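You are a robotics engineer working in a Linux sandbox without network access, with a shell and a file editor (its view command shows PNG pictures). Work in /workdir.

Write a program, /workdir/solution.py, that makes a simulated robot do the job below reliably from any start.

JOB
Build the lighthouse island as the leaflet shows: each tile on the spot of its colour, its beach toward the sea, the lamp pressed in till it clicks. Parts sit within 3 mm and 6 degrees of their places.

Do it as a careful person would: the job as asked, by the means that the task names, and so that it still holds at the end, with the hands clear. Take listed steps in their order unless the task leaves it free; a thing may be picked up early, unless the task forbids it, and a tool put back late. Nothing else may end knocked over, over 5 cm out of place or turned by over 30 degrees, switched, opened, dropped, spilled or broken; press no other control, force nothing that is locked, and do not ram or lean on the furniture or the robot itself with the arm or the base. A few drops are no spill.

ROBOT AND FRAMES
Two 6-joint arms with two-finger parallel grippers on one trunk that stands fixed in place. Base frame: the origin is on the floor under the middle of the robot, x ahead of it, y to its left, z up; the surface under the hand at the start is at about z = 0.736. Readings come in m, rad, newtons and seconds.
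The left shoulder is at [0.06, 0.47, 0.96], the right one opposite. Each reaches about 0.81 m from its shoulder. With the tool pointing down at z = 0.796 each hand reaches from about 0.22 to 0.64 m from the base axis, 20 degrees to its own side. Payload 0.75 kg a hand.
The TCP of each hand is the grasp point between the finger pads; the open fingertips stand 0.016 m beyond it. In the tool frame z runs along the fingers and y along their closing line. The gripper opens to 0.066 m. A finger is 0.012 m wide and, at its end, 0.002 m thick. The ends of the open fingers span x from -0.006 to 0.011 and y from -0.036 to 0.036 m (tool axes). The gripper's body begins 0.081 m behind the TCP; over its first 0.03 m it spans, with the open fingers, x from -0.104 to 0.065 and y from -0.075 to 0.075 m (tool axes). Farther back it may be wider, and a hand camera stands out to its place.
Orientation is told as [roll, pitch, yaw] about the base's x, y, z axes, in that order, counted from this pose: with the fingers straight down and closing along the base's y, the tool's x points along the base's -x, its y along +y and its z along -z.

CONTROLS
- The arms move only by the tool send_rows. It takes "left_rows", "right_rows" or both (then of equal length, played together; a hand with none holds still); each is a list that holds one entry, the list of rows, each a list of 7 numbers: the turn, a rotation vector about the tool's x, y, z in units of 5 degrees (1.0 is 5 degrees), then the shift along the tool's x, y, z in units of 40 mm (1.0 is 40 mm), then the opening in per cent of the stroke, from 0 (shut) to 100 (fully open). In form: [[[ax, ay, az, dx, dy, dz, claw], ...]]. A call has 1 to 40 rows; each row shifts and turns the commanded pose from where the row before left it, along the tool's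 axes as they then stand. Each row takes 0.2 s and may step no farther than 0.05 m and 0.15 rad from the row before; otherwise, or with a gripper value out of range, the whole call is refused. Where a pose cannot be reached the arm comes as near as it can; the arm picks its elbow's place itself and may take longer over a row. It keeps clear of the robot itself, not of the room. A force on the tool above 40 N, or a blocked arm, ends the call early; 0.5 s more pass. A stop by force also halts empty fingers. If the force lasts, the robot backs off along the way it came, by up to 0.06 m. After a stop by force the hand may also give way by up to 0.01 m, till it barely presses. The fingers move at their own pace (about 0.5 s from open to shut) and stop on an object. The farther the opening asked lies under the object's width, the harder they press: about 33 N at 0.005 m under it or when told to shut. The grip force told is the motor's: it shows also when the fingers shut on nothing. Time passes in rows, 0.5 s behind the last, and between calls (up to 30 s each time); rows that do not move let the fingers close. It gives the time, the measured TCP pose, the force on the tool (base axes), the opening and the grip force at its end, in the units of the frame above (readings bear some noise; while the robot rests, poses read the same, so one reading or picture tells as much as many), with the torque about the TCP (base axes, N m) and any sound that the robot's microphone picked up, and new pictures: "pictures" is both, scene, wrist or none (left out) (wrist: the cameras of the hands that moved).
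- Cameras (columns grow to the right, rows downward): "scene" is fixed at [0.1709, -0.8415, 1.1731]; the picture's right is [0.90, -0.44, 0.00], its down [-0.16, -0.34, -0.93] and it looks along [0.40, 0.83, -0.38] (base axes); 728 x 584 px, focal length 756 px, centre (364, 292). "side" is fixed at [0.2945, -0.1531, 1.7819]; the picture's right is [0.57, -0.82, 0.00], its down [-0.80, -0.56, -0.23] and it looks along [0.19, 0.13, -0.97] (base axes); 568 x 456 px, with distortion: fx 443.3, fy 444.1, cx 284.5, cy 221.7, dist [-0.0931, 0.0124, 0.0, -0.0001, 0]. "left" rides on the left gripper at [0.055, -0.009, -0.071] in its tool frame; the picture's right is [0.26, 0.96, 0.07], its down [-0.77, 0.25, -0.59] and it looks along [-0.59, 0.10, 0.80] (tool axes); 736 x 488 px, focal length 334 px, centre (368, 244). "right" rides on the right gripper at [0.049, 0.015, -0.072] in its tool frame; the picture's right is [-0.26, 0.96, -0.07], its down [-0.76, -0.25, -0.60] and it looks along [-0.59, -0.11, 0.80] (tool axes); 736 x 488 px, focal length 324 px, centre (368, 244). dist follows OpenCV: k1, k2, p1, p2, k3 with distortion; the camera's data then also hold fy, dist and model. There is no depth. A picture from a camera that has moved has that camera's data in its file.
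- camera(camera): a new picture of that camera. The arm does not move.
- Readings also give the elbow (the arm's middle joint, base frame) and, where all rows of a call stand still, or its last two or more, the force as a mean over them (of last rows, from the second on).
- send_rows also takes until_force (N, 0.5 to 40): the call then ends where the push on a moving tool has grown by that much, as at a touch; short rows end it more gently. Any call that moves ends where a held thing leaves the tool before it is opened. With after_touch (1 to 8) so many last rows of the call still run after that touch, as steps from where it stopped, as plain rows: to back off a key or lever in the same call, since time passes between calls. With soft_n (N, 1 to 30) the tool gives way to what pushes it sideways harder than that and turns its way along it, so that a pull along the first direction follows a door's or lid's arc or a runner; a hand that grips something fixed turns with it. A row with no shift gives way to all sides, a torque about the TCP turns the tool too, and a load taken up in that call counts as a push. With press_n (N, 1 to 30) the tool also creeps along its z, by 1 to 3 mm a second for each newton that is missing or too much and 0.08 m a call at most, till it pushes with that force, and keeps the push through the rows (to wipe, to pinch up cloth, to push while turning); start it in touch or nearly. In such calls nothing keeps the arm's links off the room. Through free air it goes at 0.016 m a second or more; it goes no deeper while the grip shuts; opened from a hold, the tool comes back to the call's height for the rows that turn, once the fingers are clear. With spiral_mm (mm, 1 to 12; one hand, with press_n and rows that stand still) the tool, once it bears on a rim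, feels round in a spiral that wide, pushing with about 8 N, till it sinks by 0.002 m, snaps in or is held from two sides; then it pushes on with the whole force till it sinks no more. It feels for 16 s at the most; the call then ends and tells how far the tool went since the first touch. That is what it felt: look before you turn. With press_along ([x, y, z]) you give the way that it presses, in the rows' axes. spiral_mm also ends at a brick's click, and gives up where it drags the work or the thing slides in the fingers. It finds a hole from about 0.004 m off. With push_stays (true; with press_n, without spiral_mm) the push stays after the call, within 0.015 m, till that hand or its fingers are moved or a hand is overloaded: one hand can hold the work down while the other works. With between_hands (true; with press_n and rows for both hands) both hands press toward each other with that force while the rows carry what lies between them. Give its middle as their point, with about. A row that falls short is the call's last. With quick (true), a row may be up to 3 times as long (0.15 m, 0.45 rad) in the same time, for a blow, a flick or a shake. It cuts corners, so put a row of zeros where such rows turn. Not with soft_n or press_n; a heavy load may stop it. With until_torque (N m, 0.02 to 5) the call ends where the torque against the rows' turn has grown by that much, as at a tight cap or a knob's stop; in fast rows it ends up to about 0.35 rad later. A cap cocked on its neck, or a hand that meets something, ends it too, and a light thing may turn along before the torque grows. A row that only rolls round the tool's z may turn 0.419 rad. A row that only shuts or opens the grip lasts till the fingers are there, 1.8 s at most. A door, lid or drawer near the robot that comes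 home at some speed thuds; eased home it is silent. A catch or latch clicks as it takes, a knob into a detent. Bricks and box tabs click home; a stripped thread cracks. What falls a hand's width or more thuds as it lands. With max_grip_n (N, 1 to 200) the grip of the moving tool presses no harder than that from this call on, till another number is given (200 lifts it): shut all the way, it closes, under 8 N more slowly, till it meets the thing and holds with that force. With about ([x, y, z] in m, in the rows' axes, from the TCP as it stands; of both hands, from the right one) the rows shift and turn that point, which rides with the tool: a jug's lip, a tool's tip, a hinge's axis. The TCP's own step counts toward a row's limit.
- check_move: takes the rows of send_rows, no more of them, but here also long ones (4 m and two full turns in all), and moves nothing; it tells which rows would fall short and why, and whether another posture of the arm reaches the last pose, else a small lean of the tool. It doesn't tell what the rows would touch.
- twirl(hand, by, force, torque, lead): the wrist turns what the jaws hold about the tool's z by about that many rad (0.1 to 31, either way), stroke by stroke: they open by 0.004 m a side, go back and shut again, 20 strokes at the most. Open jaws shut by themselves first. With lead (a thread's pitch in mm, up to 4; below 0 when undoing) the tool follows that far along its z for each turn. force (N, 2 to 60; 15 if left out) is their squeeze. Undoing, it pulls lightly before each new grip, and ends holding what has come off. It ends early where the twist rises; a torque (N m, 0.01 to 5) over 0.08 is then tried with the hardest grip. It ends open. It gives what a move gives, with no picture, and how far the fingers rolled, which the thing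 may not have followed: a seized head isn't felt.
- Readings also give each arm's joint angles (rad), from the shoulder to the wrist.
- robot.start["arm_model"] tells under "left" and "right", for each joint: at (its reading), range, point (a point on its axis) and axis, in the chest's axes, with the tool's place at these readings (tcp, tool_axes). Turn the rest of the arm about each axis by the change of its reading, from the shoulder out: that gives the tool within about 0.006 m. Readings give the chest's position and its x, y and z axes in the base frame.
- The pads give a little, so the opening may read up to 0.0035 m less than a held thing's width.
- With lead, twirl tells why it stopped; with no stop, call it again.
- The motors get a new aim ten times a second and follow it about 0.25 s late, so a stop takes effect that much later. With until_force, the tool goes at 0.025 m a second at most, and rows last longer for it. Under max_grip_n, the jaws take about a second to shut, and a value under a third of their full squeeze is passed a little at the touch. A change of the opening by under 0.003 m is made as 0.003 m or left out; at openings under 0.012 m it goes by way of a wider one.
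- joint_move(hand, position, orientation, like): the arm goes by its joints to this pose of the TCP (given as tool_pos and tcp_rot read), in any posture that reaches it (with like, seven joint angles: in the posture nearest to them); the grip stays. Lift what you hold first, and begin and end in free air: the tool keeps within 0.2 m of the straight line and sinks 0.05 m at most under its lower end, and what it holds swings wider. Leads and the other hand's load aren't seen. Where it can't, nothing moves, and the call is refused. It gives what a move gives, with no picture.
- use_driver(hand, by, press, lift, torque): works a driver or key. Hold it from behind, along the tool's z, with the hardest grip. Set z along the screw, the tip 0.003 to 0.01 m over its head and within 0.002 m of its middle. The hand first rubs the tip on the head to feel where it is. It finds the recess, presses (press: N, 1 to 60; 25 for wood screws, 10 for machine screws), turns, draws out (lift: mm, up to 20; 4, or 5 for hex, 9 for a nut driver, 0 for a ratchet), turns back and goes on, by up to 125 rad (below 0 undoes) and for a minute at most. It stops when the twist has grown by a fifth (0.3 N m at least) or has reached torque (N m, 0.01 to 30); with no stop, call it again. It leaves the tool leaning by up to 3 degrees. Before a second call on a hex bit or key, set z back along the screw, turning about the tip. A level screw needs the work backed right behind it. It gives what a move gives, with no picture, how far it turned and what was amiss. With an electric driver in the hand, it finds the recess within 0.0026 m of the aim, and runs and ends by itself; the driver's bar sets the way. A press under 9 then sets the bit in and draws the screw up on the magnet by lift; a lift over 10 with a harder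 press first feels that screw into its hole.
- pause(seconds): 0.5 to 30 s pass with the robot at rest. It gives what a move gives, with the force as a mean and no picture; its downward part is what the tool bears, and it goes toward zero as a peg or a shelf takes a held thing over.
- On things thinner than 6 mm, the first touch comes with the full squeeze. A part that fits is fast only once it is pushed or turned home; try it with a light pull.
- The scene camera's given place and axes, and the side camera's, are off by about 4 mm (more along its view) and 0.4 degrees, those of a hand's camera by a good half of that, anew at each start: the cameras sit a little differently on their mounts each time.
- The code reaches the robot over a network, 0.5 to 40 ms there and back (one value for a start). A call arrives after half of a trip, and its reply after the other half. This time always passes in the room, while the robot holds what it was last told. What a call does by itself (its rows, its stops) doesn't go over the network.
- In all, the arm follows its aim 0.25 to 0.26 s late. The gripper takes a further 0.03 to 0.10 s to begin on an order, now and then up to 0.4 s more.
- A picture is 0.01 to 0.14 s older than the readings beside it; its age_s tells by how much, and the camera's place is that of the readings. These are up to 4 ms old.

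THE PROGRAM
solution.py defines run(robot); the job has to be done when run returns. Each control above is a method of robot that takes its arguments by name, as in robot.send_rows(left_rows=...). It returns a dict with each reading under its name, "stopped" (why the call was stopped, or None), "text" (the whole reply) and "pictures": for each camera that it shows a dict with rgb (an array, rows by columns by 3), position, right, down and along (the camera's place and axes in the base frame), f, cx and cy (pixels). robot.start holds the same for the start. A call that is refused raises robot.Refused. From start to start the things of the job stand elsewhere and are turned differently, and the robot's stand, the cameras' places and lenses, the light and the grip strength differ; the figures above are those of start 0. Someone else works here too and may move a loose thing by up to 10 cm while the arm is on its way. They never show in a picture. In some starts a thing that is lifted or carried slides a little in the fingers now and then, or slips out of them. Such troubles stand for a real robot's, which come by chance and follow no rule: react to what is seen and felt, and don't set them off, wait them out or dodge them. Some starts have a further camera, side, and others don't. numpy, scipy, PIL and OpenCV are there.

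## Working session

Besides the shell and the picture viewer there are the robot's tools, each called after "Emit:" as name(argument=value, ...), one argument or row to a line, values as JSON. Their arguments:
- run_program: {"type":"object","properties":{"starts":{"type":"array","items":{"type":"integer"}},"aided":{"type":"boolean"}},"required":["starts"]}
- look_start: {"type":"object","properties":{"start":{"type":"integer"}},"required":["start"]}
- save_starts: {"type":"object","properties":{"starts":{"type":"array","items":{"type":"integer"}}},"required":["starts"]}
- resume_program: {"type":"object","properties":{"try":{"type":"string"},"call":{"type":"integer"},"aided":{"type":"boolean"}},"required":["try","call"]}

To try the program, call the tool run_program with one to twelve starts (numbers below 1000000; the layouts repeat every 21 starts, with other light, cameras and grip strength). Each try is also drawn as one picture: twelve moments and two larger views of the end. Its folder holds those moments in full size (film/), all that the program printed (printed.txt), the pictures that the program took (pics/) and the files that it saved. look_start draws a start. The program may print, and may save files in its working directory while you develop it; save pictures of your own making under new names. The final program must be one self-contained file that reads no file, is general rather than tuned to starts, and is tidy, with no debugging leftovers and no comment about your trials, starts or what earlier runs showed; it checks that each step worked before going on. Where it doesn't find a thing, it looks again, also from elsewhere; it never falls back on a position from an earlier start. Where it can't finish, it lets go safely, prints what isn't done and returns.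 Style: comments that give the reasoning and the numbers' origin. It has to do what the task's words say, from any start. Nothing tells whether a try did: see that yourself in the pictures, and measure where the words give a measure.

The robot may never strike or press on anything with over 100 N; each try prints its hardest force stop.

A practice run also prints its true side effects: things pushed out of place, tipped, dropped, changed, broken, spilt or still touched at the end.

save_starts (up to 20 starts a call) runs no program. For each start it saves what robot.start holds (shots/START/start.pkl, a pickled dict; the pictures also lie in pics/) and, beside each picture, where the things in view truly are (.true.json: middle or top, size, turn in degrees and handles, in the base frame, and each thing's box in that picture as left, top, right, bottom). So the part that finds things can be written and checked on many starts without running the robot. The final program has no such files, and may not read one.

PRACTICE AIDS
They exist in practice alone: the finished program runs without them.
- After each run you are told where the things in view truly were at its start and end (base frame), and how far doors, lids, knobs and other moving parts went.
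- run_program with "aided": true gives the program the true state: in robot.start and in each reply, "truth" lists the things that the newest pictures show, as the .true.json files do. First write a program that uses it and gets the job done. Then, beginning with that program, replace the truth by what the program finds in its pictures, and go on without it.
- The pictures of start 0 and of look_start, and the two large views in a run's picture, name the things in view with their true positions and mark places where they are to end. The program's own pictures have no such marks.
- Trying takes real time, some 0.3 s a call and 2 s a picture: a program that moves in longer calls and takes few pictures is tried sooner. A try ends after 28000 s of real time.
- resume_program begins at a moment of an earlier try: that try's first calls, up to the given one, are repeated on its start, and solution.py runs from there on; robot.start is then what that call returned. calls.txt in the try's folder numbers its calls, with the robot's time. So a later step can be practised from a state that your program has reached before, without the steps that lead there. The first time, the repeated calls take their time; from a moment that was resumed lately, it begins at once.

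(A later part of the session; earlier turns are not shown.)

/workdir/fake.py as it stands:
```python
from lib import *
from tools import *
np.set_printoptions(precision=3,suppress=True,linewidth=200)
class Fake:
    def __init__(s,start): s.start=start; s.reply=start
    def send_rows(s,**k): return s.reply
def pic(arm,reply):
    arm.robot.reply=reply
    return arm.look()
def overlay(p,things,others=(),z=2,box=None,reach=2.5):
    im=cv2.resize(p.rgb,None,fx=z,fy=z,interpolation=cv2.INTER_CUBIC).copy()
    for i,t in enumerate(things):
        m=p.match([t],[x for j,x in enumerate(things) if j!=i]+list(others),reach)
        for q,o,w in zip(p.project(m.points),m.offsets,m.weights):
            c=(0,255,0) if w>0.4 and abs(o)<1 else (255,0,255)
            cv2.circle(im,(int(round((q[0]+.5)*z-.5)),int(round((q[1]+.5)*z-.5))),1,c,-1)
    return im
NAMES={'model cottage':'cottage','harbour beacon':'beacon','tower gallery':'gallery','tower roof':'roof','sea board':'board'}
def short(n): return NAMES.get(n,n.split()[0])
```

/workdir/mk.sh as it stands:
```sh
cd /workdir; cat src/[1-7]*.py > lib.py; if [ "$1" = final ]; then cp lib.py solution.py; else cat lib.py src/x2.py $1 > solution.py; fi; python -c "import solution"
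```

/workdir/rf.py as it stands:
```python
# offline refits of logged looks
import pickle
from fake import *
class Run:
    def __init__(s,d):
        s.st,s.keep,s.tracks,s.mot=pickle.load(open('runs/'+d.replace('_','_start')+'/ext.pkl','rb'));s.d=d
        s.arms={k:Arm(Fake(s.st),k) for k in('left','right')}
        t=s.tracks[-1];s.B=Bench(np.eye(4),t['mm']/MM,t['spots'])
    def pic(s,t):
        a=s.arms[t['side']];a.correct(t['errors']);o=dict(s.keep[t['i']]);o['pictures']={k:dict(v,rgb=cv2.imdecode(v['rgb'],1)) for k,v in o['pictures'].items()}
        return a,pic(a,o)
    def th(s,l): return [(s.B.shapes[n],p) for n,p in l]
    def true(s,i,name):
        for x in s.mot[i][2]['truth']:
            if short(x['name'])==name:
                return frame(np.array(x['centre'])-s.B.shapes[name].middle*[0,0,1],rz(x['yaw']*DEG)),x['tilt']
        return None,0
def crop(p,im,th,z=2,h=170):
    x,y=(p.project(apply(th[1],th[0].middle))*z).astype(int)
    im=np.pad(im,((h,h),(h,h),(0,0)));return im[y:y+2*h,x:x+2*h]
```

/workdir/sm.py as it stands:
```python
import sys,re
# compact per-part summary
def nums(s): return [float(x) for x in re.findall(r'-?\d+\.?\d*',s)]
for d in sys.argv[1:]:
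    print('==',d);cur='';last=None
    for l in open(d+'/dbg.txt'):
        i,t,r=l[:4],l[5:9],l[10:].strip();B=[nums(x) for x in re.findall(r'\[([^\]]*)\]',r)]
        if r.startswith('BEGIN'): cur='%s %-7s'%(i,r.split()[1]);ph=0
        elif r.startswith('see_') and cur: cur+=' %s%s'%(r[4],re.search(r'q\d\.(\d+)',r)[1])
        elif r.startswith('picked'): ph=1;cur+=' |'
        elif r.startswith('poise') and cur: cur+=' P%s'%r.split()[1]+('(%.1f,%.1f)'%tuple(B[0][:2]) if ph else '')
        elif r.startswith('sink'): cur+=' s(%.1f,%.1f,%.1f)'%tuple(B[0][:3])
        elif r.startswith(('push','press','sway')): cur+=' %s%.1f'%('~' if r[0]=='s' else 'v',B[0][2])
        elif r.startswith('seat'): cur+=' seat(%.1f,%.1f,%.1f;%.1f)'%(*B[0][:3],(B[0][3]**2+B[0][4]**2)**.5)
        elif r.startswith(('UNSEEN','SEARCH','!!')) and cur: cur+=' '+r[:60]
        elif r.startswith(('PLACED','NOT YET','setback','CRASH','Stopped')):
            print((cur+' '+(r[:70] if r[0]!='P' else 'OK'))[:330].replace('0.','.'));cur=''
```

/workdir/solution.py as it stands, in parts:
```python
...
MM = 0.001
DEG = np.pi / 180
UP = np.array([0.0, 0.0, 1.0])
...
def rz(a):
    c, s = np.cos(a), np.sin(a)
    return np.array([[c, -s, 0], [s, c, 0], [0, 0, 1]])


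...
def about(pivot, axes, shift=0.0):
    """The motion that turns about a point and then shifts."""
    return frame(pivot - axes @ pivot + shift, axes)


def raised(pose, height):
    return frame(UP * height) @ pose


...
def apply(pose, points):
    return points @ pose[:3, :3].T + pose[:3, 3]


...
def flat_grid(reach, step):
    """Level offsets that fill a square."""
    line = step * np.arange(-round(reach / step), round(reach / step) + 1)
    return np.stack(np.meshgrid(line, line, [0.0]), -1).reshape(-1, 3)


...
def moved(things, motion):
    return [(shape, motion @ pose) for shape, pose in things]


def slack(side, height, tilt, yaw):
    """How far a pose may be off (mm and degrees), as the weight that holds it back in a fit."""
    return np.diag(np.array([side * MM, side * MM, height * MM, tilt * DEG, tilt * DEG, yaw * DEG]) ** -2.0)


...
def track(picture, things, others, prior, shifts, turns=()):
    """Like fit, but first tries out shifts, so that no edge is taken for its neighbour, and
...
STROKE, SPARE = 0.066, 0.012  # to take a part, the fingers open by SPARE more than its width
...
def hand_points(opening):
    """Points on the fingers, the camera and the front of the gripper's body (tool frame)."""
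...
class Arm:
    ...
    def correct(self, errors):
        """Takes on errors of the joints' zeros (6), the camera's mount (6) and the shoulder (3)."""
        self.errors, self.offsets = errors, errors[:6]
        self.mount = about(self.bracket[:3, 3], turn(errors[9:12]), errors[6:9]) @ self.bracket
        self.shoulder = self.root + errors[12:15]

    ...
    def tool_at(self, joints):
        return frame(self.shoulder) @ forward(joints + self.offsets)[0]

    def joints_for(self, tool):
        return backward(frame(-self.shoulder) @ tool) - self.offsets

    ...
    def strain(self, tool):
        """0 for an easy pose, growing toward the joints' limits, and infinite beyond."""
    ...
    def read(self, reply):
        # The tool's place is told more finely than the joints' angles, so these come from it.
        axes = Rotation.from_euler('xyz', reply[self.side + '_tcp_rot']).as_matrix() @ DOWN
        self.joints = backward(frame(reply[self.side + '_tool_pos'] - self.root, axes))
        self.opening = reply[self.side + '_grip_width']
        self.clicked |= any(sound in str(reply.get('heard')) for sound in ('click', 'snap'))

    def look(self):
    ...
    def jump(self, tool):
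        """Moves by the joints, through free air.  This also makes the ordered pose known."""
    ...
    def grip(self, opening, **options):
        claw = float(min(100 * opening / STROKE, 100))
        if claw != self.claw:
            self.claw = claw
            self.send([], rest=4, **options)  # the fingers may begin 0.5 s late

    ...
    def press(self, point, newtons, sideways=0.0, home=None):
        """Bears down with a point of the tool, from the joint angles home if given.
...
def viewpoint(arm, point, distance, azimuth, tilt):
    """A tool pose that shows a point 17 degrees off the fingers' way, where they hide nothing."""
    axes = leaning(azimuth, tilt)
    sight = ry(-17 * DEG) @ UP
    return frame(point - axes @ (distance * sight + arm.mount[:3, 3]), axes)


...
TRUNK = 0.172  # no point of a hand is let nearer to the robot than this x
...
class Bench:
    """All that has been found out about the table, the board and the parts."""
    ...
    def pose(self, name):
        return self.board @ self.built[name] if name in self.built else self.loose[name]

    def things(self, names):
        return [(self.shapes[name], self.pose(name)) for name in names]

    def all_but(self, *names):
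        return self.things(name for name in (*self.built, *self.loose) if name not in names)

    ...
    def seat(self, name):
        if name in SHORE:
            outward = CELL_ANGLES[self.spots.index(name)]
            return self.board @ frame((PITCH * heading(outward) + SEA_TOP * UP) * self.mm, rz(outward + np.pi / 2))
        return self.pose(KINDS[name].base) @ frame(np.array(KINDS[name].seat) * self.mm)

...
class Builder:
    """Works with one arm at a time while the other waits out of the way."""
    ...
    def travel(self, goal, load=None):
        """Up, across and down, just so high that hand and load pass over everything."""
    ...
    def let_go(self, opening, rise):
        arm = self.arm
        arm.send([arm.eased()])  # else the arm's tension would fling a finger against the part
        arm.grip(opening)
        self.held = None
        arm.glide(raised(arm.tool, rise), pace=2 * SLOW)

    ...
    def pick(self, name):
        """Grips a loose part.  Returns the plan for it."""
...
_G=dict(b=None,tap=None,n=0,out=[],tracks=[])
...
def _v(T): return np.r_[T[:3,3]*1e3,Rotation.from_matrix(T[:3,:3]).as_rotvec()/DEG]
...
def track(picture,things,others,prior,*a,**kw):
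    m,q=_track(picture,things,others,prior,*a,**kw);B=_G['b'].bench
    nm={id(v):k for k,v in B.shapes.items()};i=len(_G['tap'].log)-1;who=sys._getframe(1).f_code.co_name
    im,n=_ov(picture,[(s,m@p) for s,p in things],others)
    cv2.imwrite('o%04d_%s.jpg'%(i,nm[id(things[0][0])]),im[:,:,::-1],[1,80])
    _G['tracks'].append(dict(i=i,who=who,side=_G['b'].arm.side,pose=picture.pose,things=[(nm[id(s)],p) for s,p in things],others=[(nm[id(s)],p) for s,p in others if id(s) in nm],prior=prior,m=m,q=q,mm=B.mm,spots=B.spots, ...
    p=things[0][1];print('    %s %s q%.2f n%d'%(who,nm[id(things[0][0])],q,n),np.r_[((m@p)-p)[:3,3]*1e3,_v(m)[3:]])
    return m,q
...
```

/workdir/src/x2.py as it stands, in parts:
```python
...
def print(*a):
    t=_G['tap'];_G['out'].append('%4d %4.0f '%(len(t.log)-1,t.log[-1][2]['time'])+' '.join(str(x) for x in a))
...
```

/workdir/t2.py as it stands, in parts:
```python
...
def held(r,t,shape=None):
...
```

View /workdir/tmp/a.png

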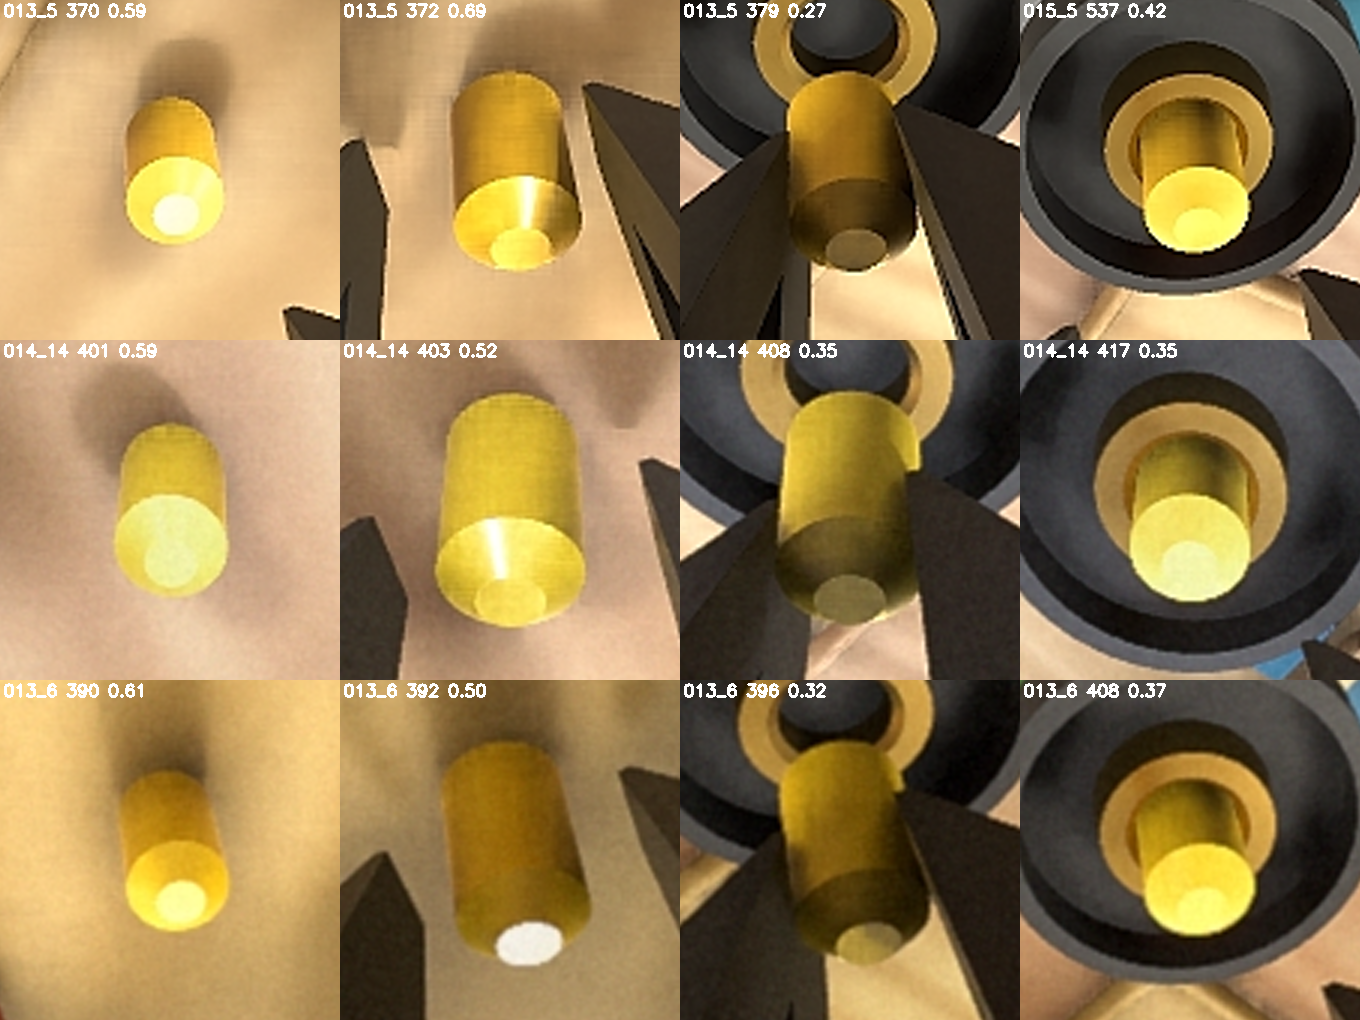

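```bash
cd /workdir && export OMP_NUM_THREADS=1; cat > t14.py <<'E'
from rf import *
for d in ('013_5','015_5','014_14'):
    R=Run(d)
    print(d,[(i,m[2].get('heard')) for i,m in enumerate(R.mot) if m[2].get('heard')])
R=Run('014_14')
i=[i for i,m in enumerate(R.mot) if m[2].get('heard')][-1]
print(R.mot[i][2]['text'][:1500])
print([x['name'] for x in R.mot[417][2]['truth']])
E
python t14.py; ls runs/015_start5 | grep -v '^o0' ; tail -30 runs/015_start5/printed.txt | cut -c1-300
```

```text
013_5 []
015_5 []
014_14 [(413, 'snap')]
time: 886.4
left_tool_pos: [0.3588, 0.3996, 1.0248]
left_tcp_rot: [-0.03, -0.004, -0.044]
left_wrist_force: [2.0, -0.3, -3.6]
left_mean force: [1.51, -0.86, -3.08]
left_moment: [-0.1, -0.2, 0.05]
left_grip_width: 0.0378
left_grasp_force: 0.0
left_joint angles: [0.213, -0.169, 0.0, 1.878, 0.03, 1.426, 0.164]
left_elbow: [0.0679, 0.4681, 1.266]
right_tool_pos: [0.3054, -0.0738, 0.9391]
right_tcp_rot: [0.008, -0.129, 0.967]
right_wrist_force: [-0.2, -1.3, 13.7]
right_mean force: [-0.67, -1.54, 13.61]
right_moment: [-0.01, -0.06, 0.01]
right_grip_width: 0.0118
right_grasp_force: 32.5
right_joint angles: [1.016, 0.328, 0.0, 1.539, 0.003, 1.145, 0.047]
right_elbow: [0.1411, -0.34, 1.2251]
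right joints allow a turn about the tool's z of: [2.967, -2.967]
chest position: [0.0, 0.0001, 0.96]
chest axes: [[1.0, 0.0, 0.0001], [0.0, 1.0, 0.0], [-0.0001, 0.0, 1.0]]
heard: snap
['sea board', 'rock tile', 'harbour tile', 'field tile', 'forest tile', 'crag tile', 'heath tile', 'garden tile', 'model cottage', 'harbour beacon', 'wide tower storey', 'red tower storey', 'slim tower storey', 'tower gallery', 'lantern glass', 'tower roof']
calls.txt
dbg.txt
ext.pkl
film
film.png
pics
printed.txt
solution.py
 630 1210 Not in place: lamp, lantern glass, roof
```

```bash
cd /workdir && cat rp.py t7.py src/x3.py fake.py; sed -n '505,536p' runs/015_start5/calls.txt | cut -c1-150
```

```text
# replays a logged run's replies through the present code (smoke test / state capture)
import pickle,sys,cv2,numpy as np
class Out(Exception): pass
class Replay:
    class Refused(Exception): pass
    def __init__(s,d,stop=None):
        s.st,s.keep,s.tracks,s.mot=pickle.load(open('/workdir/runs/'+d.replace('_','_start')+'/ext.pkl','rb'));s.i=0;s.stop=stop
        s.start=s.dec(s.st)
    def dec(s,o): return dict(o,pictures={k:dict(v,rgb=cv2.imdecode(v['rgb'],1)) for k,v in (o.get('pictures') or {}).items()})
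    def __getattr__(s,n):
        def f(**k):
            s.i+=1
            if k.get('pictures'):
                while s.i<len(s.mot) and s.i not in s.keep: s.i+=1
            elif s.i in s.keep: s.i-=1
            if s.i>=min(len(s.mot),s.stop or 1e9): raise Out()
            return s.dec(s.keep[s.i]) if k.get('pictures') else s.mot[s.i][2]
        return f
if __name__=='__main__':
    import os,solution;os.makedirs('/workdir/tmp/rp',exist_ok=True);os.chdir('/workdir/tmp/rp')
    solution.run(Replay(sys.argv[1],int(sys.argv[2]) if len(sys.argv)>2 else None))
from rp import *
import lib,time
from lib import *
for d in ('014_11',):
    r=Replay(d);b=Builder(r)
    ls=lib.least_squares
    def f(m,*a,**k):
        s=ls(m,*a,**k);print(np.percentile(abs(m(s.x)[:-20]),[50,80,100]));return s
    lib.least_squares=f
    for a in b.arms.values(): a.jump(b.parking(a))
    for a in b.arms.values():
        t=time.time();b.use(a);b.survey();print(time.time()-t)
    a=b.arm=b.arms['right'];r.i=62;P=[a.look() for _ in range(4)];B=b.bench
    B.board=frame([-.12,0,0])@B.board;B.board_lost=True;t=time.time();B.find_island(P);print(B.board_lost,B.board[:3,3],time.time()-t)
    for n in ('beacon','cottage','lamp','red','lantern'):
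        P0=B.loose[n];sh=B.shapes[n];s=n
        for yaw in range(0,360,45):
            axes=rz(yaw*DEG)@ry(90*DEG);B.loose[n]=frame(P0[:3,3]-np.r_[axes[:2]@sh.middle,(sh.points@axes[2]).min()],axes);B.board[:2,3]=(.31,.03)
            t=time.time();p=B.plan(b.arms['left' if n not in TOWER else 'right'],n);s+=' %.1f/%.0f%s'%(p.cost,180-tilt_of(p.grasp)/DEG,'s'*(p.stopover is not None))
        B.loose[n]=P0;print(s,P0[:2,3],time.time()-t)

def _run(robot):
    B=Builder(robot);a=B.arms['right'];_G['b']=B
    K=np.array([70,265,227,10.4,37,10.4]);rec=[]
    a.jump(B.parking(a));a.grip(0)
    for at,az,tl in (((0.30,-0.03),60,28),((0.28,-0.06),0,20)):
        T=frame((*at,TABLE+0.06),leaning(az*DEG,tl*DEG));a.glide(raised(T,.15),T);a.glide(raised(T,-.047),pace=SLOW)
        tip=np.array([4*MM,0,15.8*MM]);q=a.joints.copy();J=a.levers(apply(a.tool,tip));mid=a.leads.mean(0)
        o,c=heading(q[0]),heading(q[0]+np.pi/2)
        Fs=[(0,0,z) for z in (3,6,9,12,15,18,21,18,15,12,9,6,9,12,15)]+[(x,0,15) for x in (2,4,2,0,-2,-4,-2,0)]+[(0,x,15) for x in (2,4,2,0,-2,-4,-2,0)]+[(0,0,9),(0,0,3)]
        try:
            for x,y,z in Fs:
                F=x*o+y*c-z*UP;r=a.send([q+mid+J.T@F/K],rest=4)
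                d=(apply(a.tool,tip)-apply(a.tool_at(q),tip))*1e3
                print((x,y,z),'F',a.force@rz(q[0]),'M',np.array(r['right_moment'])@rz(q[0])*10,'d',d@rz(q[0]),'dq',(a.joints-q)*1e3)
                rec.append((a.aim,a.joints,a.force,np.array(r['right_moment'])))
        except Setback as e: print(e)
        a.glide(raised(T,.05))
    pickle.dump(rec,open('rec.pkl','wb'))
from lib import *
from tools import *
np.set_printoptions(precision=3,suppress=True,linewidth=200)
class Fake:
    def __init__(s,start): s.start=start; s.reply=start
    def send_rows(s,**k): return s.reply
def pic(arm,reply):
    arm.robot.reply=reply
    return arm.look()
def overlay(p,things,others=(),z=2,box=None,reach=2.5):
    im=cv2.resize(p.rgb,None,fx=z,fy=z,interpolation=cv2.INTER_CUBIC).copy()
    for i,t in enumerate(things):
        m=p.match([t],[x for j,x in enumerate(things) if j!=i]+list(others),reach)
        for q,o,w in zip(p.project(m.points),m.offsets,m.weights):
            c=(0,255,0) if w>0.4 and abs(o)<1 else (255,0,255)
            cv2.circle(im,(int(round((q[0]+.5)*z-.5)),int(round((q[1]+.5)*z-.5))),1,c,-1)
    return im
NAMES={'model cottage':'cottage','harbour beacon':'beacon','tower gallery':'gallery','tower roof':'roof','sea board':'board'}
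def short(n): return NAMES.get(n,n.split()[0])
505 1021.0 s send_rows
506 1022.6 s send_rows
507 1024.6 s send_rows
508 1030.8 s send_rows
509 1031.6 s send_rows
510 1034.3 s send_rows
511 1035.4 s send_rows
512 1036.5 s send_rows
513 1037.9 s send_rows
514 1039.2 s send_rows
515 1040.2 s send_rows
516 1041.7 s send_rows
517 1044.0 s send_rows
518 1045.9 s send_rows
519 1046.6 s send_rows
520 1048.9 s send_rows
521 1051.0 s send_rows
522 1052.2 s send_rows
523 1053.5 s send_rows
524 1054.9 s send_rows
525 1056.2 s send_rows
526 1057.5 s send_rows
527 1058.8 s send_rows
528 1060.2 s send_rows
529 1061.5 s send_rows
530 1062.9 s send_rows
531 1064.2 s send_rows
532 1065.5 s send_rows
533 1066.7 s send_rows
534 1068.6 s send_rows
535 1070.1 s send_rows
536 1072.0 s send_rows
```

```bash
cd /workdir && for d in 013_start5 014_start18; do awk '/BEGIN lamp/{f=1} f' runs/$d/dbg.txt | grep -v -E "like|press [0-9][0-9]" | cut -c1-140 | head -32; echo; done; python sm.py runs/013_start5 runs/014_start18 | cut -c1-400 | tail -20
```

```text
 367  753 BEGIN lamp
 370  763     see_part lamp q0.59 n70 [-1.8  1.1  0.1  0.   0.   0.8]
 372  766     see_part lamp q0.69 n94 [ 0.1 -0.2  0.2  0.   0.   0.1]
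 375  770     poise 3 [ 2.2 -0.3 -0.4  0.2  0.4] -> [-0.5  0.8 -1.2  0.5  0.4]
 376  771     shut 11.7
 376  771   picked cost 0.07 w12.9 tilt10  [-1.1  0.6  0.9 -0.2  0.3  0.6]
 379  781     see_held lamp q0.27 n75 [ 0.5 -0.6  1.   0.6  0.9 -0. ]
 379  781     see_island board q0.66 n1588 [-0.9 -1.3  0.8 -0.8 -0.4  0. ]
 381  784     poise 1 [-0.4  1.3  2.2  0.2  0.1] -> [-0.1 -0.2  1.4  0.2  0.1]
 382  785     sink 4.4 [ 0.3 -0.2 -2.  -0.   0.5] lead [ 0 -3 -3 -2 -2  0] F [-0.3 -0.5  2.1] w11.7
 383  787     press 6.0 [-0.1 -0.2 -5.9 -0.   0.8] lead [-2  3 -2  2  4 -2] F [1.3 0.  5.1] w11.7
 384  788     press 9.0 [-1.6 -0.8 -6.3 -0.   0.3] lead [-2 13  5  1  3 -2] F [-1.  -0.1 12.5] w11.7
 396  805     see_island board q0.66 n1537 [-0.6  0.2  0.9 -0.4  0.2 -0. ]
 396  805     see_part lamp q0.43 n63 [ 3.3 -2.4 -0.1 -1.2 -1.7  0.2]
 396  805   seat lamp True [ -1.3   1.    0.5  -0.4   3.2 -69.9]
 396  805 PLACED lamp
 396  805 BEGIN lantern
 399  814     see_part lantern q0.61 n438 [-1.2  2.6  2.9  0.1 -0.1 -0.3]
 401  818     see_part lantern q0.67 n643 [ 0.   0.4 -0.   0.  -0.  -0.1]
 401  818     poise 0 [ 1.   0.4 -1.  -0.1  0.4] -> [ 1.   0.4 -1.  -0.1  0.4]
 402  820     shut 30.0
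 402  820   picked cost 0.07 w30.8 tilt25  [-0.3  0.4  0.8  0.1  0.3 -0.1]
 406  833     see_held lantern q0.61 n626 [ 1.1  0.4  0.4  0.2  0.2 -0.1]
 406  833     see_island board q0.69 n1058 [ 1.3  0.2  0.7 -0.6  0.   0.1]
 412  841     poise 5 [ 0.4 -0.5  4.4 -0.1  0.3] -> [-0.1 -0.3  2.  -0.2  0.1]
 413  843     sink 5.0 [-0.4 -0.  -2.4 -0.1  0.4] lead [-4 -2 -4  3  2 -4] F [-0.6 -0.8  1.2] w30.0
 414  844     sway 4.0 [-0.6  0.2 -6.5 -0.1  0.8] lead [-3 -1 -4  0  4 -4] F [-0.2 -0.8  5.5] w30.0
 416  847     press 4.0 [-1.5 -0.3 -6.8 -0.2  0.2] lead [-1  1  0 -2 -2  0] F [-2.7  0.6  5.1] w30.0
 417  848     press 4.0 [-1.6 -0.3 -6.9 -0.2  0.2] lead [-2  5 -1 -5 -1 -1] F [-1.8 -0.4  5.9] w30.0
 421  854     see_island board q0.69 n1041 [-0.2  0.3  0.4 -0.7  0.1  0. ]
 421  854     see_part lantern q0.62 n430 [-0.4 -0.1  0.1  0.3 -0.1  0.2]
 421  854   seat lantern True [ 0.  -0.   0.6 -0.5  0.2  0.4]

 384  782 BEGIN lamp
 387  790     see_part lamp q0.69 n67 [-1.   0.6 -0.4  0.   0.   0.7]
 389  794     see_part lamp q0.67 n40 [-0.   0.5 -0.1  0.   0.  -0.1]
 389  794     poise 0 [ 1.1 -0.3  0.3  0.1  0.2] -> [ 1.1 -0.3  0.3  0.1  0.2]
 390  795     shut 11.9
 390  795   picked cost 0.15 w13.2 tilt10  [ 0.4 -0.5 -0.3 -0.   0.2 -0.1]
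 393  806     see_held lamp q0.43 n32 [-0.1 -0.6 -0.7 -5.8  3.8  0.1]
 393  806     see_island board q0.67 n1022 [-0.5 -0.3  2.6  0.2  0.6  0.4]
 398  812     poise 4 [ 0.4 -1.1  1.5 -0.2  0.3] -> [ 0.1 -0.4  1.8 -0.1  0.3]
 399  814     sink 4.8 [ 0.5 -0.9 -2.9 -0.2  0.8] lead [ 1 -7  0  1 -7 -1] F [-1.1 -0.1  1.1] w11.6
 400  815     press 6.0 [ 0.6 -0.5 -6.6 -0.2  1.3] lead [-1 -1  3  4  0 -4] F [-2.4 -0.6  4.8] w11.6
 401  816     press 9.0 [-0.2 -0.6 -7.3 -0.2  1. ] lead [-2 10  9  7 -1 -5] F [-3.8 -0.5  9.8] w11.9
 409  827 !! {'stopped': 'stopped in row 4 (right hand): the force on the tool passed its limit at 40 N (the readings are from after the sto
 409  827 setback: the right arm stopped: stopped in row 4 (right hand): the force on the tool passed its limit at 40 N (the readings are fr
 410  828 !! {'stops so far': '1, the hardest at 40 N'}
 411  830 !! {'stops so far': '1, the hardest at 40 N'}
 412  835 !! {'stops so far': '1, the hardest at 40 N'}
 413  837 !! {'stops so far': '1, the hardest at 40 N'}
 414  839 !! {'stops so far': '1, the hardest at 40 N'}
 414  839     press 4.0 [ -55.3  200.7 -169.9    0.5    2.2] lead [ -1   7  -1 -25   2  13] F [-2.5  0.1  1.2] w11.9
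 415  840 !! {'stops so far': '1, the hardest at 40 N'}
 416  841 !! {'stops so far': '1, the hardest at 40 N'}
 417  844 !! {'stops so far': '1, the hardest at 40 N'}
 417  844 BEGIN lamp
 418  845 !! {'stops so far': '1, the hardest at 40 N'}
 419  850 !! {'stops so far': '1, the hardest at 40 N'}
 420  850 !! {'stops so far': '1, the hardest at 40 N'}
 420  850     see_part lamp q0.00 n71 [-0.  0.  0. -0. -0.  0.]
 420  850     UNSEEN
 420  850   SEARCH ['lamp']
 421  859 !! {'stops so far': '1, the hardest at 40 N'}
 422  860 !! {'stops so far': '1, the hardest at 40 N'}

== runs/014_start18
  68 rock    p76 p77 P1 | h59 i54 P4(-.6,-.9) s(-1.3,-.2,-.0) ~-.5 ~-.5 ~-.7 ~-.7 ~-1.1 ~-5.7 v-6.0 i64 p63 seat(-.1,.1,1.1;.1) OK
  97 harbour p68 p69 P0 | h56 i56 P3(-1.0,.1) s(-.4,-.1,-2.9) v-6.7 i62 p75 seat(.1,.3,.7;.1) OK
 117 heath   p67 p60 P3 | h64 i62 P8(-.6,1.1) s(-1.4,.8,-1.1) ~-1.2 ~-1.3 ~-5.1 v-6.7 i66 p73 seat(-.4,.2,.9;.2) OK
 148 garden  p60 p65 P1 | h66 i56 P2(-1.0,.8) s(-.4,.2,-1.9) ~-5.3 v-6.1 i52 p48 seat(.8,.4,.0;1.5) OK
 169 crag    p63 p62 P0 | h55 i64 P4(-1.5,1.3) s(-.7,-.0,-1.2) ~-5.9 v-6.4 i60 p62 seat(-.5,.3,1.6;.5) OK
 191 field   p00 UNSEEN SEARCH ['field'] p63 p59 P0 | h44 i55 P1(-.2,-1.0) s(-.7,-.2,-1.5) ~-6.1 v-6.5 i57 p66 seat(-.1,.6,.8;.4) OK
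 222 forest  p67 p75 P0 | h70 v.2 NOT YET forest
 236 forest  p64 p61 P0 | h36 i44 P3(1.8,-.4) s(-.7,-.9,-1.2) ~-5.6 v-6.2 i52 p57 seat(.4,.4,.4;.6) OK
 257 beacon  p68 p18 UNSEEN P2 | h77 i62 P0(.1,-.3) s(-1.6,-.1,-.8) ~-6.3 v-13.9 v-14.0 i61 p70 seat(-.2,1.1,-.8;.3) OK
 278 cottage p60 p47 P0 | h48 i48 P1(-.5,-1.1) s(.9,.0,-2.8) v-13.5 v-13.5 i50 p91 seat(-1.1,-.9,-1.8;.8) OK
 297 wide    p68 p49 P0 | h63 i61 P0(-.1,.3) s(-.7,.6,-3.6) v-9.7 i64 p77 seat(.2,.3,.4;.3) OK
 316 red     p75 p72 P0 | h65 i65 P8(.6,-.9) s(.1,.2,-1.9) ~-6.8 v-8.8 i69 p65 seat(.9,.3,.8;.4) OK
 343 slim    p75 p55 P0 | h58 i72 P4(-.1,-1.5) s(.6,.0,-1.9) ~-6.6 v-9.2 i75 p60 seat(-.0,.3,1.3;.2) OK
 365 gallery p72 p73 P2 | h66 i67 P0(.5,-.2) s(.3,-.4,-2.9) v-8.9 i69 p77 seat(-.2,-.5,2.0;.2) OK
 384 lamp    p69 p67 P0 | h43 i67 P4(.4,-1.1) s(.5,-.9,-2.9) v-6.6 v-7.3 v-7.4 v-7.5 v-8.1 v-8.3 v-11.9 v-13.5 v-13.8 !! {'stopped': 'stopped in row 4 (right hand): the force on  setback: the right arm stopped: stopped in row 4 (right hand): the for
 417 lamp    !! {'stops so far': '1, the hardest at 40 N'} !! {'stops so far': '1, the hardest at 40 N'} !! {'stops so far': '1, the hardest at 40 N'} p00 UNSEEN SEARCH ['lamp'] !! {'stops so far': '1, the hardest at 40 N'} !! {'stops so far': '1, the hardest at 40 N'} !! {'stops so far': '1, the hardest at 40 N'} !! {'stops so 
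 449 lamp    !! {'stops so far': '1, the hardest at 40 N'} !! {'stops so far': '1, the hardest at 40 N'} !! {'stops so far': '1, the hardest at 40 N'} p00 UNSEEN SEARCH ['lamp'] !! {'stops so far': '1, the hardest at 40 N'} !! {'stops so far': '1, the hardest at 40 N'} !! {'stops so far': '1, the hardest at 40 N'} !! {'stops so 
 481 lamp    !! {'stops so far': '1, the hardest at 40 N'} !! {'stops so far': '1, the hardest at 40 N'} !! {'stops so far': '1, the hardest at 40 N'} p00 UNSEEN SEARCH ['lamp'] !! {'stops so far': '1, the hardest at 40 N'} !! {'stops so far': '1, the hardest at 40 N'} !! {'stops so far': '1, the hardest at 40 N'} !! {'stops so 
 513 lamp    !! {'stops so far': '1, the hardest at 40 N'} !! {'stops so far': '1, the hardest at 40 N'} !! {'stops so far': '1, the hardest at 40 N'} p00 UNSEEN SEARCH ['lamp'] !! {'stops so far': '1, the hardest at 40 N'} CRASH Traceback (most recent call last):
```

```bash
cd /workdir && cat > mkres.py <<'E'
# mkres.py run call extra.py : solution.py that resumes with the logged state; extra defines go(b)
import sys,os,base64
os.system('sh mk.sh')
from rf import *
d,call,extra=sys.argv[1],int(sys.argv[2]),sys.argv[3]
R=Run(d);T=[t for t in R.tracks if t['i']<=call]
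isl=[t for t in T if t['who']=='see_island'][-1]
S=dict(cams={k:{a:b for a,b in v.items() if a!='rgb'} for k,v in R.st['pictures'].items() if k in('left','right')},
  errors={t['side']:t['errors'] for t in T},side=T[-1]['side'],mm=isl['mm'],spots=isl['spots'],built={n:isl['m']@p for n,p in isl['things']},table=isl['things'][0][1][2,3],loose={})
for t in T:
    for n,p in t['others']+[(n,t['m']@p) for n,p in t['things']]:
        if n not in S['built']: S['loose'][n]=p
def L(x):
    if isinstance(x,dict): return {k:L(v) for k,v in x.items()}
    return x.tolist() if hasattr(x,'tolist') else x
open('solution.py','a').write('''

_S=%r
def _run(robot):
    robot.start=dict(robot.start,pictures=_S['cams']);robot.log[0]=('start',{},dict(robot.start,pictures={k:dict(v,rgb=np.zeros((2,2,3),'u1')) for k,v in _S['cams'].items()}))
    b=_G['b']=Builder(robot);_G['cap']=9999
    for k,a in b.arms.items():
        a.correct(np.array(_S['errors'][k]));a.claw=100*a.opening/STROKE
        a.jump(a.tool_at(a.joints+a.leads.mean(0)))
    B=b.bench=Bench(np.array(_S['built']['board']),_S['mm']/MM,_S['spots']);B.table=_S['table']
    B.built={n:inv(B.board)@np.array(p) for n,p in _S['built'].items()};B.loose={n:np.array(p) for n,p in _S['loose'].items()}
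    b.arm=b.arms[_S['side']]
    go(b)
'''%L(S)+open(extra).read())
os.system('python -c "import solution"')
E
cat > src/x5.py <<'E'
def side(b,tag):
    a,B=b.arm,b.bench;top=B.seat('lamp')[:3,3]+.012*UP
    v=min((viewpoint(a,top,.135,az*DEG,50*DEG) for az in range(-180,180,10)),key=lambda t:a.strain(t)+9*(apply(t,hand_points(STROKE))[:,0].min()<TRUNK))
    b.travel(v);a.grip(.04);p=a.look();print('side',a.strain(v))
    m,q=track(p,B.things(['gallery']),B.all_but('gallery'),slack(3,3,1,1),flat_grid(.01,MM)@p.pose[:3,:3].T)
    th=[(B.shapes['lamp'],m@B.seat('lamp'))];g=moved(B.things(['gallery']),m)
    n,q=track(p,th,g,slack(.3,3,2,1),flat_grid(.004,MM)@p.pose[:3,:3].T)
    print('LAMP',tag,_v(inv(th[0][1])@n@th[0][1]));cv2.imwrite('side_%s.png'%tag,p.rgb[:,:,::-1])
def go(b):
    a,B=b.arm,b.bench;B.loose['lamp']=raised(B.seat('lamp'),2*MM)
    side(b,'a')
    plan=b.pick('lamp');foot=b.held[:3,3];home=a.joints.copy()
    for n in (6,12,18,21):
        for tw in (0,12,-12,0):
            a.press(foot,n,home=a.joints_for(about(apply(a.tool_at(home),foot),rz(tw*DEG))@a.tool_at(home)))
    a.press(foot,4,home=home)
    b.let_go(.025,.035)
    side(b,'b')
E
export OMP_NUM_THREADS=1; python mkres.py 015_5 535 src/x5.py
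```

```text
(no output)
```

Emit:
resume_program(
  try="015_start5",
  call=535,
  aided=true,
)

```text
start 5: the program ran to its end; ended at 1168 s after 33 calls; force stops 0; side effects: the hand isn't clear of isle gallery; picture: runs/016_start5/film.png
truly, at the start (base frame, m): sea board middle [0.557, -0.021, 0.743], turned -86.0 degrees; rock tile middle [0.626, 0.198, 0.75], turned -114.0 degrees; harbour tile middle [0.443, 0.235, 0.752], turned 133.0 degrees; field tile middle [0.414, 0.32, 0.758], turned -37.0 degrees; forest tile middle [0.482, 0.368, 0.764], turned -117.0 degrees; crag tile middle [0.531, 0.191, 0.758], turned 77.0 degrees; heath tile middle [0.61, 0.285, 0.758], turned -117.0 degrees; garden tile middle [0.445, 0.167, 0.751], turned -107.0 degrees; model cottage middle [0.524, 0.257, 0.754], turned 110.0 degrees; harbour beacon middle [0.568, 0.347, 0.758], turned 160.0 degrees; wide tower storey middle [0.676, -0.39, 0.766], turned -105.0 degrees; red tower storey middle [0.624, -0.24, 0.764], turned 0.0 degrees; slim tower storey middle [0.619, -0.323, 0.762], turned -120.0 degrees; tower gallery middle [0.584, -0.418, 0.75], turned -86.0 degrees; lantern glass middle [0.536, -0.326, 0.754], turned 60.0 degrees; tower roof middle [0.527, -0.252, 0.756], turned 5.0 degrees
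truly, at the end (base frame, m): sea board middle [0.297, -0.006, 0.743], turned -85.0 degrees; rock tile middle [0.298, -0.005, 0.757], turned -85.0 degrees; harbour tile middle [0.241, -0.011, 0.759], turned -85.0 degrees; field tile middle [0.274, -0.057, 0.765], turned -25.0 degrees; forest tile middle [0.33, -0.051, 0.771], turned 35.0 degrees; crag tile middle [0.353, -0.001, 0.765], turned 95.0 degrees; heath tile middle [0.321, 0.045, 0.765], turned 155.0 degrees; garden tile middle [0.265, 0.04, 0.758], turned -145.0 degrees; model cottage middle [0.268, 0.037, 0.775], turned -146.0 degrees; harbour beacon middle [0.245, -0.01, 0.779], turned 116.0 degrees; wide tower storey middle [0.298, -0.005, 0.786], turned 10.0 degrees; red tower storey middle [0.298, -0.004, 0.83], turned 101.0 degrees; slim tower storey middle [0.298, -0.004, 0.87], turned -64.0 degrees; tower gallery middle [0.298, -0.003, 0.895], turned 63.0 degrees; lantern glass middle [0.536, -0.326, 0.754], turned 60.0 degrees; tower roof middle [0.527, -0.252, 0.756], turned 5.0 degrees
  33 1168 CRASH Traceback (most recent call last):
  File "solution.py", line 1801, in run
    try: _run(t)
         ~~~~^^^
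  File "solution.py", line 1820, in _run
    go(b)
    ~~^^^
  File "solution.py", line 1832, in go
    plan=b.pick('lamp');foot=b.held[:3,3];home=a.joints.copy()
  File "solu
```

```bash
cd /workdir && cut -c1-170 runs/016_start5/dbg.txt | grep -v like; ls runs/016_start5
```

```text
   5 1080 side 0.03743760529701116
   5 1080     side gallery q0.00 n325 [ 0.7 -0.7 -1.5  0.   0.  -0. ]
   5 1080     side lamp q0.00 n52 [-0.  0. -0.  0.  0.  0.]
   5 1080 LAMP a [ 0. -0. -0. -0. -0.  0.]
   8 1089     see_part lamp q0.08 n42 [-1.   0.4  0.  -0.  -0.   0. ]
   8 1089     UNSEEN
   8 1089   SEARCH ['lamp']
  33 1168 CRASH Traceback (most recent call last):
  File "solution.py", line 1801, in run
    try: _run(t)
         ~~~~^^^
  File "solution.py", line 1820, in _run
    go(b)
    ~~^^^
  File "solution.py", line 1832, in go
    plan=b.pick('lamp');foot=b.held[:3,3];home=a.joints.copy()
  File "solution.py", line 1771, in g
    r=f(s,*a,**k)
  File "solution.py", line 1486, in pick
    self.search([name], expected[:3, 3])
    ~~~~~~~~~~~^^^^^^^^^^^^^^^^^^^^^^^^^
  File "solution.py", line 1771, in g
    r=f(s,*a,**k)
  File "solution.py", line 1419, in search
    raise Setback('not to be seen: ' + ', '.join(KINDS[name].label for name in names))
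<run_path>.Setback: not to be seen: lamp

calls.txt
dbg.txt
ext.pkl
film
film.png
o0005_gallery.jpg
o0005_lamp.jpg
o0008_lamp.jpg
pics
printed.txt
side_a.png
solution.py
```

View /workdir/runs/016_start5/side_a.png

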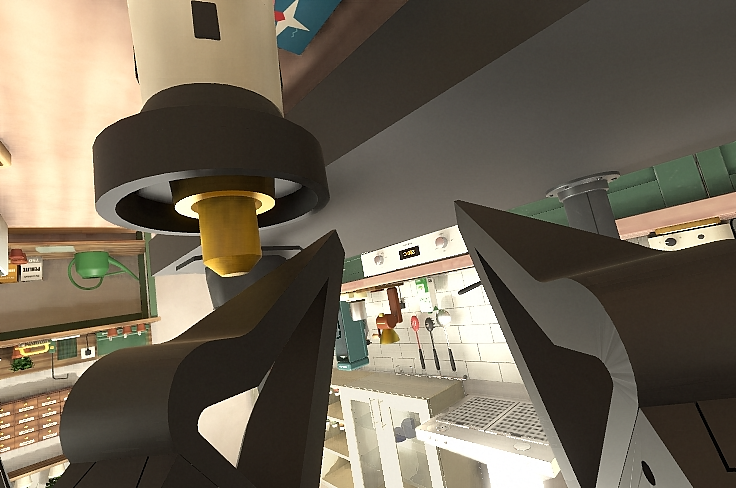

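```bash
cd /workdir && export OMP_NUM_THREADS=1; python - <<'E'
s=open('mkres.py').read()
s=s.replace("  errors={t","  br={k:a.bracket for k,a in R.arms.items()},errors={t").replace("        a.correct(np.array(_S","        a.bracket=np.array(_S['br'][k]);a.correct(np.array(_S")
open('mkres.py','w').write(s)
E
python mkres.py 015_5 535 src/x5.py
```

```text
(no output)
```

Emit:
resume_program(
  try="015_start5",
  call=535,
  aided=true,
)

```text
start 5: the program ran to its end; ended at 1130 s after 34 calls; force stops 0; side effects: none; picture: runs/017_start5/film.png
truly, at the start (base frame, m): sea board middle [0.557, -0.021, 0.743], turned -86.0 degrees; rock tile middle [0.626, 0.198, 0.75], turned -114.0 degrees; harbour tile middle [0.443, 0.235, 0.752], turned 133.0 degrees; field tile middle [0.414, 0.32, 0.758], turned -37.0 degrees; forest tile middle [0.482, 0.368, 0.764], turned -117.0 degrees; crag tile middle [0.531, 0.191, 0.758], turned 77.0 degrees; heath tile middle [0.61, 0.285, 0.758], turned -117.0 degrees; garden tile middle [0.445, 0.167, 0.751], turned -107.0 degrees; model cottage middle [0.524, 0.257, 0.754], turned 110.0 degrees; harbour beacon middle [0.568, 0.347, 0.758], turned 160.0 degrees; wide tower storey middle [0.676, -0.39, 0.766], turned -105.0 degrees; red tower storey middle [0.624, -0.24, 0.764], turned 0.0 degrees; slim tower storey middle [0.619, -0.323, 0.762], turned -120.0 degrees; tower gallery middle [0.584, -0.418, 0.75], turned -86.0 degrees; lantern glass middle [0.536, -0.326, 0.754], turned 60.0 degrees; tower roof middle [0.527, -0.252, 0.756], turned 5.0 degrees
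truly, at the end (base frame, m): sea board middle [0.297, -0.006, 0.743], turned -85.0 degrees; rock tile middle [0.298, -0.005, 0.757], turned -85.0 degrees; harbour tile middle [0.241, -0.011, 0.759], turned -85.0 degrees; field tile middle [0.274, -0.057, 0.765], turned -25.0 degrees; forest tile middle [0.33, -0.051, 0.771], turned 35.0 degrees; crag tile middle [0.353, -0.001, 0.765], turned 95.0 degrees; heath tile middle [0.321, 0.045, 0.765], turned 155.0 degrees; garden tile middle [0.265, 0.04, 0.758], turned -145.0 degrees; model cottage middle [0.268, 0.037, 0.775], turned -146.0 degrees; harbour beacon middle [0.245, -0.01, 0.779], turned 116.0 degrees; wide tower storey middle [0.298, -0.005, 0.786], turned 11.0 degrees; red tower storey middle [0.298, -0.005, 0.83], turned 102.0 degrees; slim tower storey middle [0.299, -0.004, 0.87], turned -63.0 degrees; tower gallery middle [0.299, -0.004, 0.895], turned 64.0 degrees; lantern glass middle [0.536, -0.326, 0.754], turned 60.0 degrees; tower roof middle [0.527, -0.252, 0.756], turned 5.0 degrees
  34 1130 LAMP b [-0.   0.   0.   0.1  0.1  0. ]
```

```bash
cd /workdir && cut -c1-170 runs/017_start5/dbg.txt | grep -v like
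```

```text
   5 1080 side 0.038876204390025766
   5 1080     side gallery q0.64 n306 [-0.2  2.8  0.2  0.2 -0.5 -0.1]
   5 1080     side lamp q0.52 n54 [ 0.1  0.   1.2 -0.3 -0.  -0. ]
   5 1080 LAMP a [-0.1 -0.1  1.2  0.2  0.1 -0. ]
   8 1088     see_part lamp q0.37 n59 [-0.8  0.8 -0.  -0.  -0.   0.3]
  10 1091     see_part lamp q0.60 n73 [-0.2  0.  -0.1  0.  -0.   0. ]
  10 1091     poise 0 [-0.8  0.9  0.8  0.3  0.2] -> [-0.8  0.9  0.8  0.3  0.2]
  11 1093     shut 11.7
  11 1093   picked cost 0.07 w12.9 tilt15  [-0.   1.  -0.3  0.2  0.   0. ]
  12 1094     press 6.0 [-1.8  0.8  0.1  0.1  0.5] lead [ 0 10 -3  3  6 -1] F [-1.6  0.3  8.5] w11.7
  13 1095     press 6.0 [ -1.8  -0.1   0.2 -11.8   0.4] lead [-2  9 -2  6  5 -6] F [ 2.4 -0.8 10.1] w11.7
  14 1097     press 6.0 [-0.7  1.6  0.4 11.7  0.5] lead [  2  15 -10  -3  11   7] F [-8.5 -0.4  7.2] w11.7
  15 1098     press 6.0 [-2.9  0.1  0.2  0.1  0.5] lead [-2  6  4  6  2 -4] F [ 4.8 -0.3 14.1] w11.7
  16 1100 !! {'heard': 'snap'}
  16 1100     press 12.0 [-2.2  0.3 -0.8  0.1  0.1] lead [-2 17 12  5 -1 -3] F [-1.8 -0.7 14.2] w11.7
  17 1101     press 12.0 [ -2.5  -0.2  -0.9 -11.8   0.1] lead [-1 16 11  4  1 -4] F [ 0.3  0.9 14. ] w11.7
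  18 1103     press 12.0 [-0.8  1.  -0.8 11.7  0.1] lead [-1 22  2  0  4  6] F [-7.3 -0.6 13.4] w11.7
  19 1104     press 12.0 [-2.7  0.  -1.1  0.1  0.1] lead [-1 14 16  5 -4 -2] F [ 5.  -0.3 19.2] w11.7
  20 1105     press 18.0 [-2.7  0.3 -1.3  0.1  0.3] lead [-1 32 12  4  9 -2] F [ 5.9 -0.7 24.7] w11.7
  21 1107     press 18.0 [ -2.7   0.   -1.6 -11.6   0.3] lead [ 0 30 15  1  7 -5] F [ 1.3 -1.6 22.8] w11.7
  22 1108     press 18.0 [-0.3  1.3 -1.8 11.9  0.2] lead [ 1 39 -1 -3 15  4] F [-6.6  0.  15.5] w11.7
  23 1110     press 18.0 [-1.8  0.1 -2.   0.5  0.3] lead [-1 29 15  5  0 -7] F [ 2.7 -1.1 22.3] w11.7
  24 1111     press 21.0 [-2.6  0.6 -2.4  0.4  0.2] lead [ 0 37 14  3 11 -6] F [ 7.1  0.6 24.9] w11.7
  25 1112     press 21.0 [ -2.1  -0.1  -2.6 -11.7   0.3] lead [ 1 36 15  0  8 -3] F [ 0.8  0.2 20.8] w11.7
  26 1114     press 21.0 [-0.4  1.2 -2.6 11.8  0.1] lead [ 1 42  6 -4 11  5] F [-7.2  0.4 19.1] w11.7
  27 1116     press 21.0 [-2.1  0.3 -3.   0.3  0.3] lead [-2 32 20  9  0 -7] F [ 3.9  0.3 24.5] w11.7
  28 1117     press 4.0 [-2.5  0.  -3.1  0.   0.1] lead [-1 -5  4  1 -1 -1] F [ 7.2 -0.5 11.3] w11.7
  34 1130 side 0.038876204390025766
  34 1130     side gallery q0.64 n314 [ 0.3  2.2  0.1  0.2 -0.4 -0. ]
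  34 1130     side lamp q0.48 n51 [ 0.  -0.   0.  -0.1 -0.1  0. ]
  34 1130 LAMP b [-0.   0.   0.   0.1  0.1  0. ]
```

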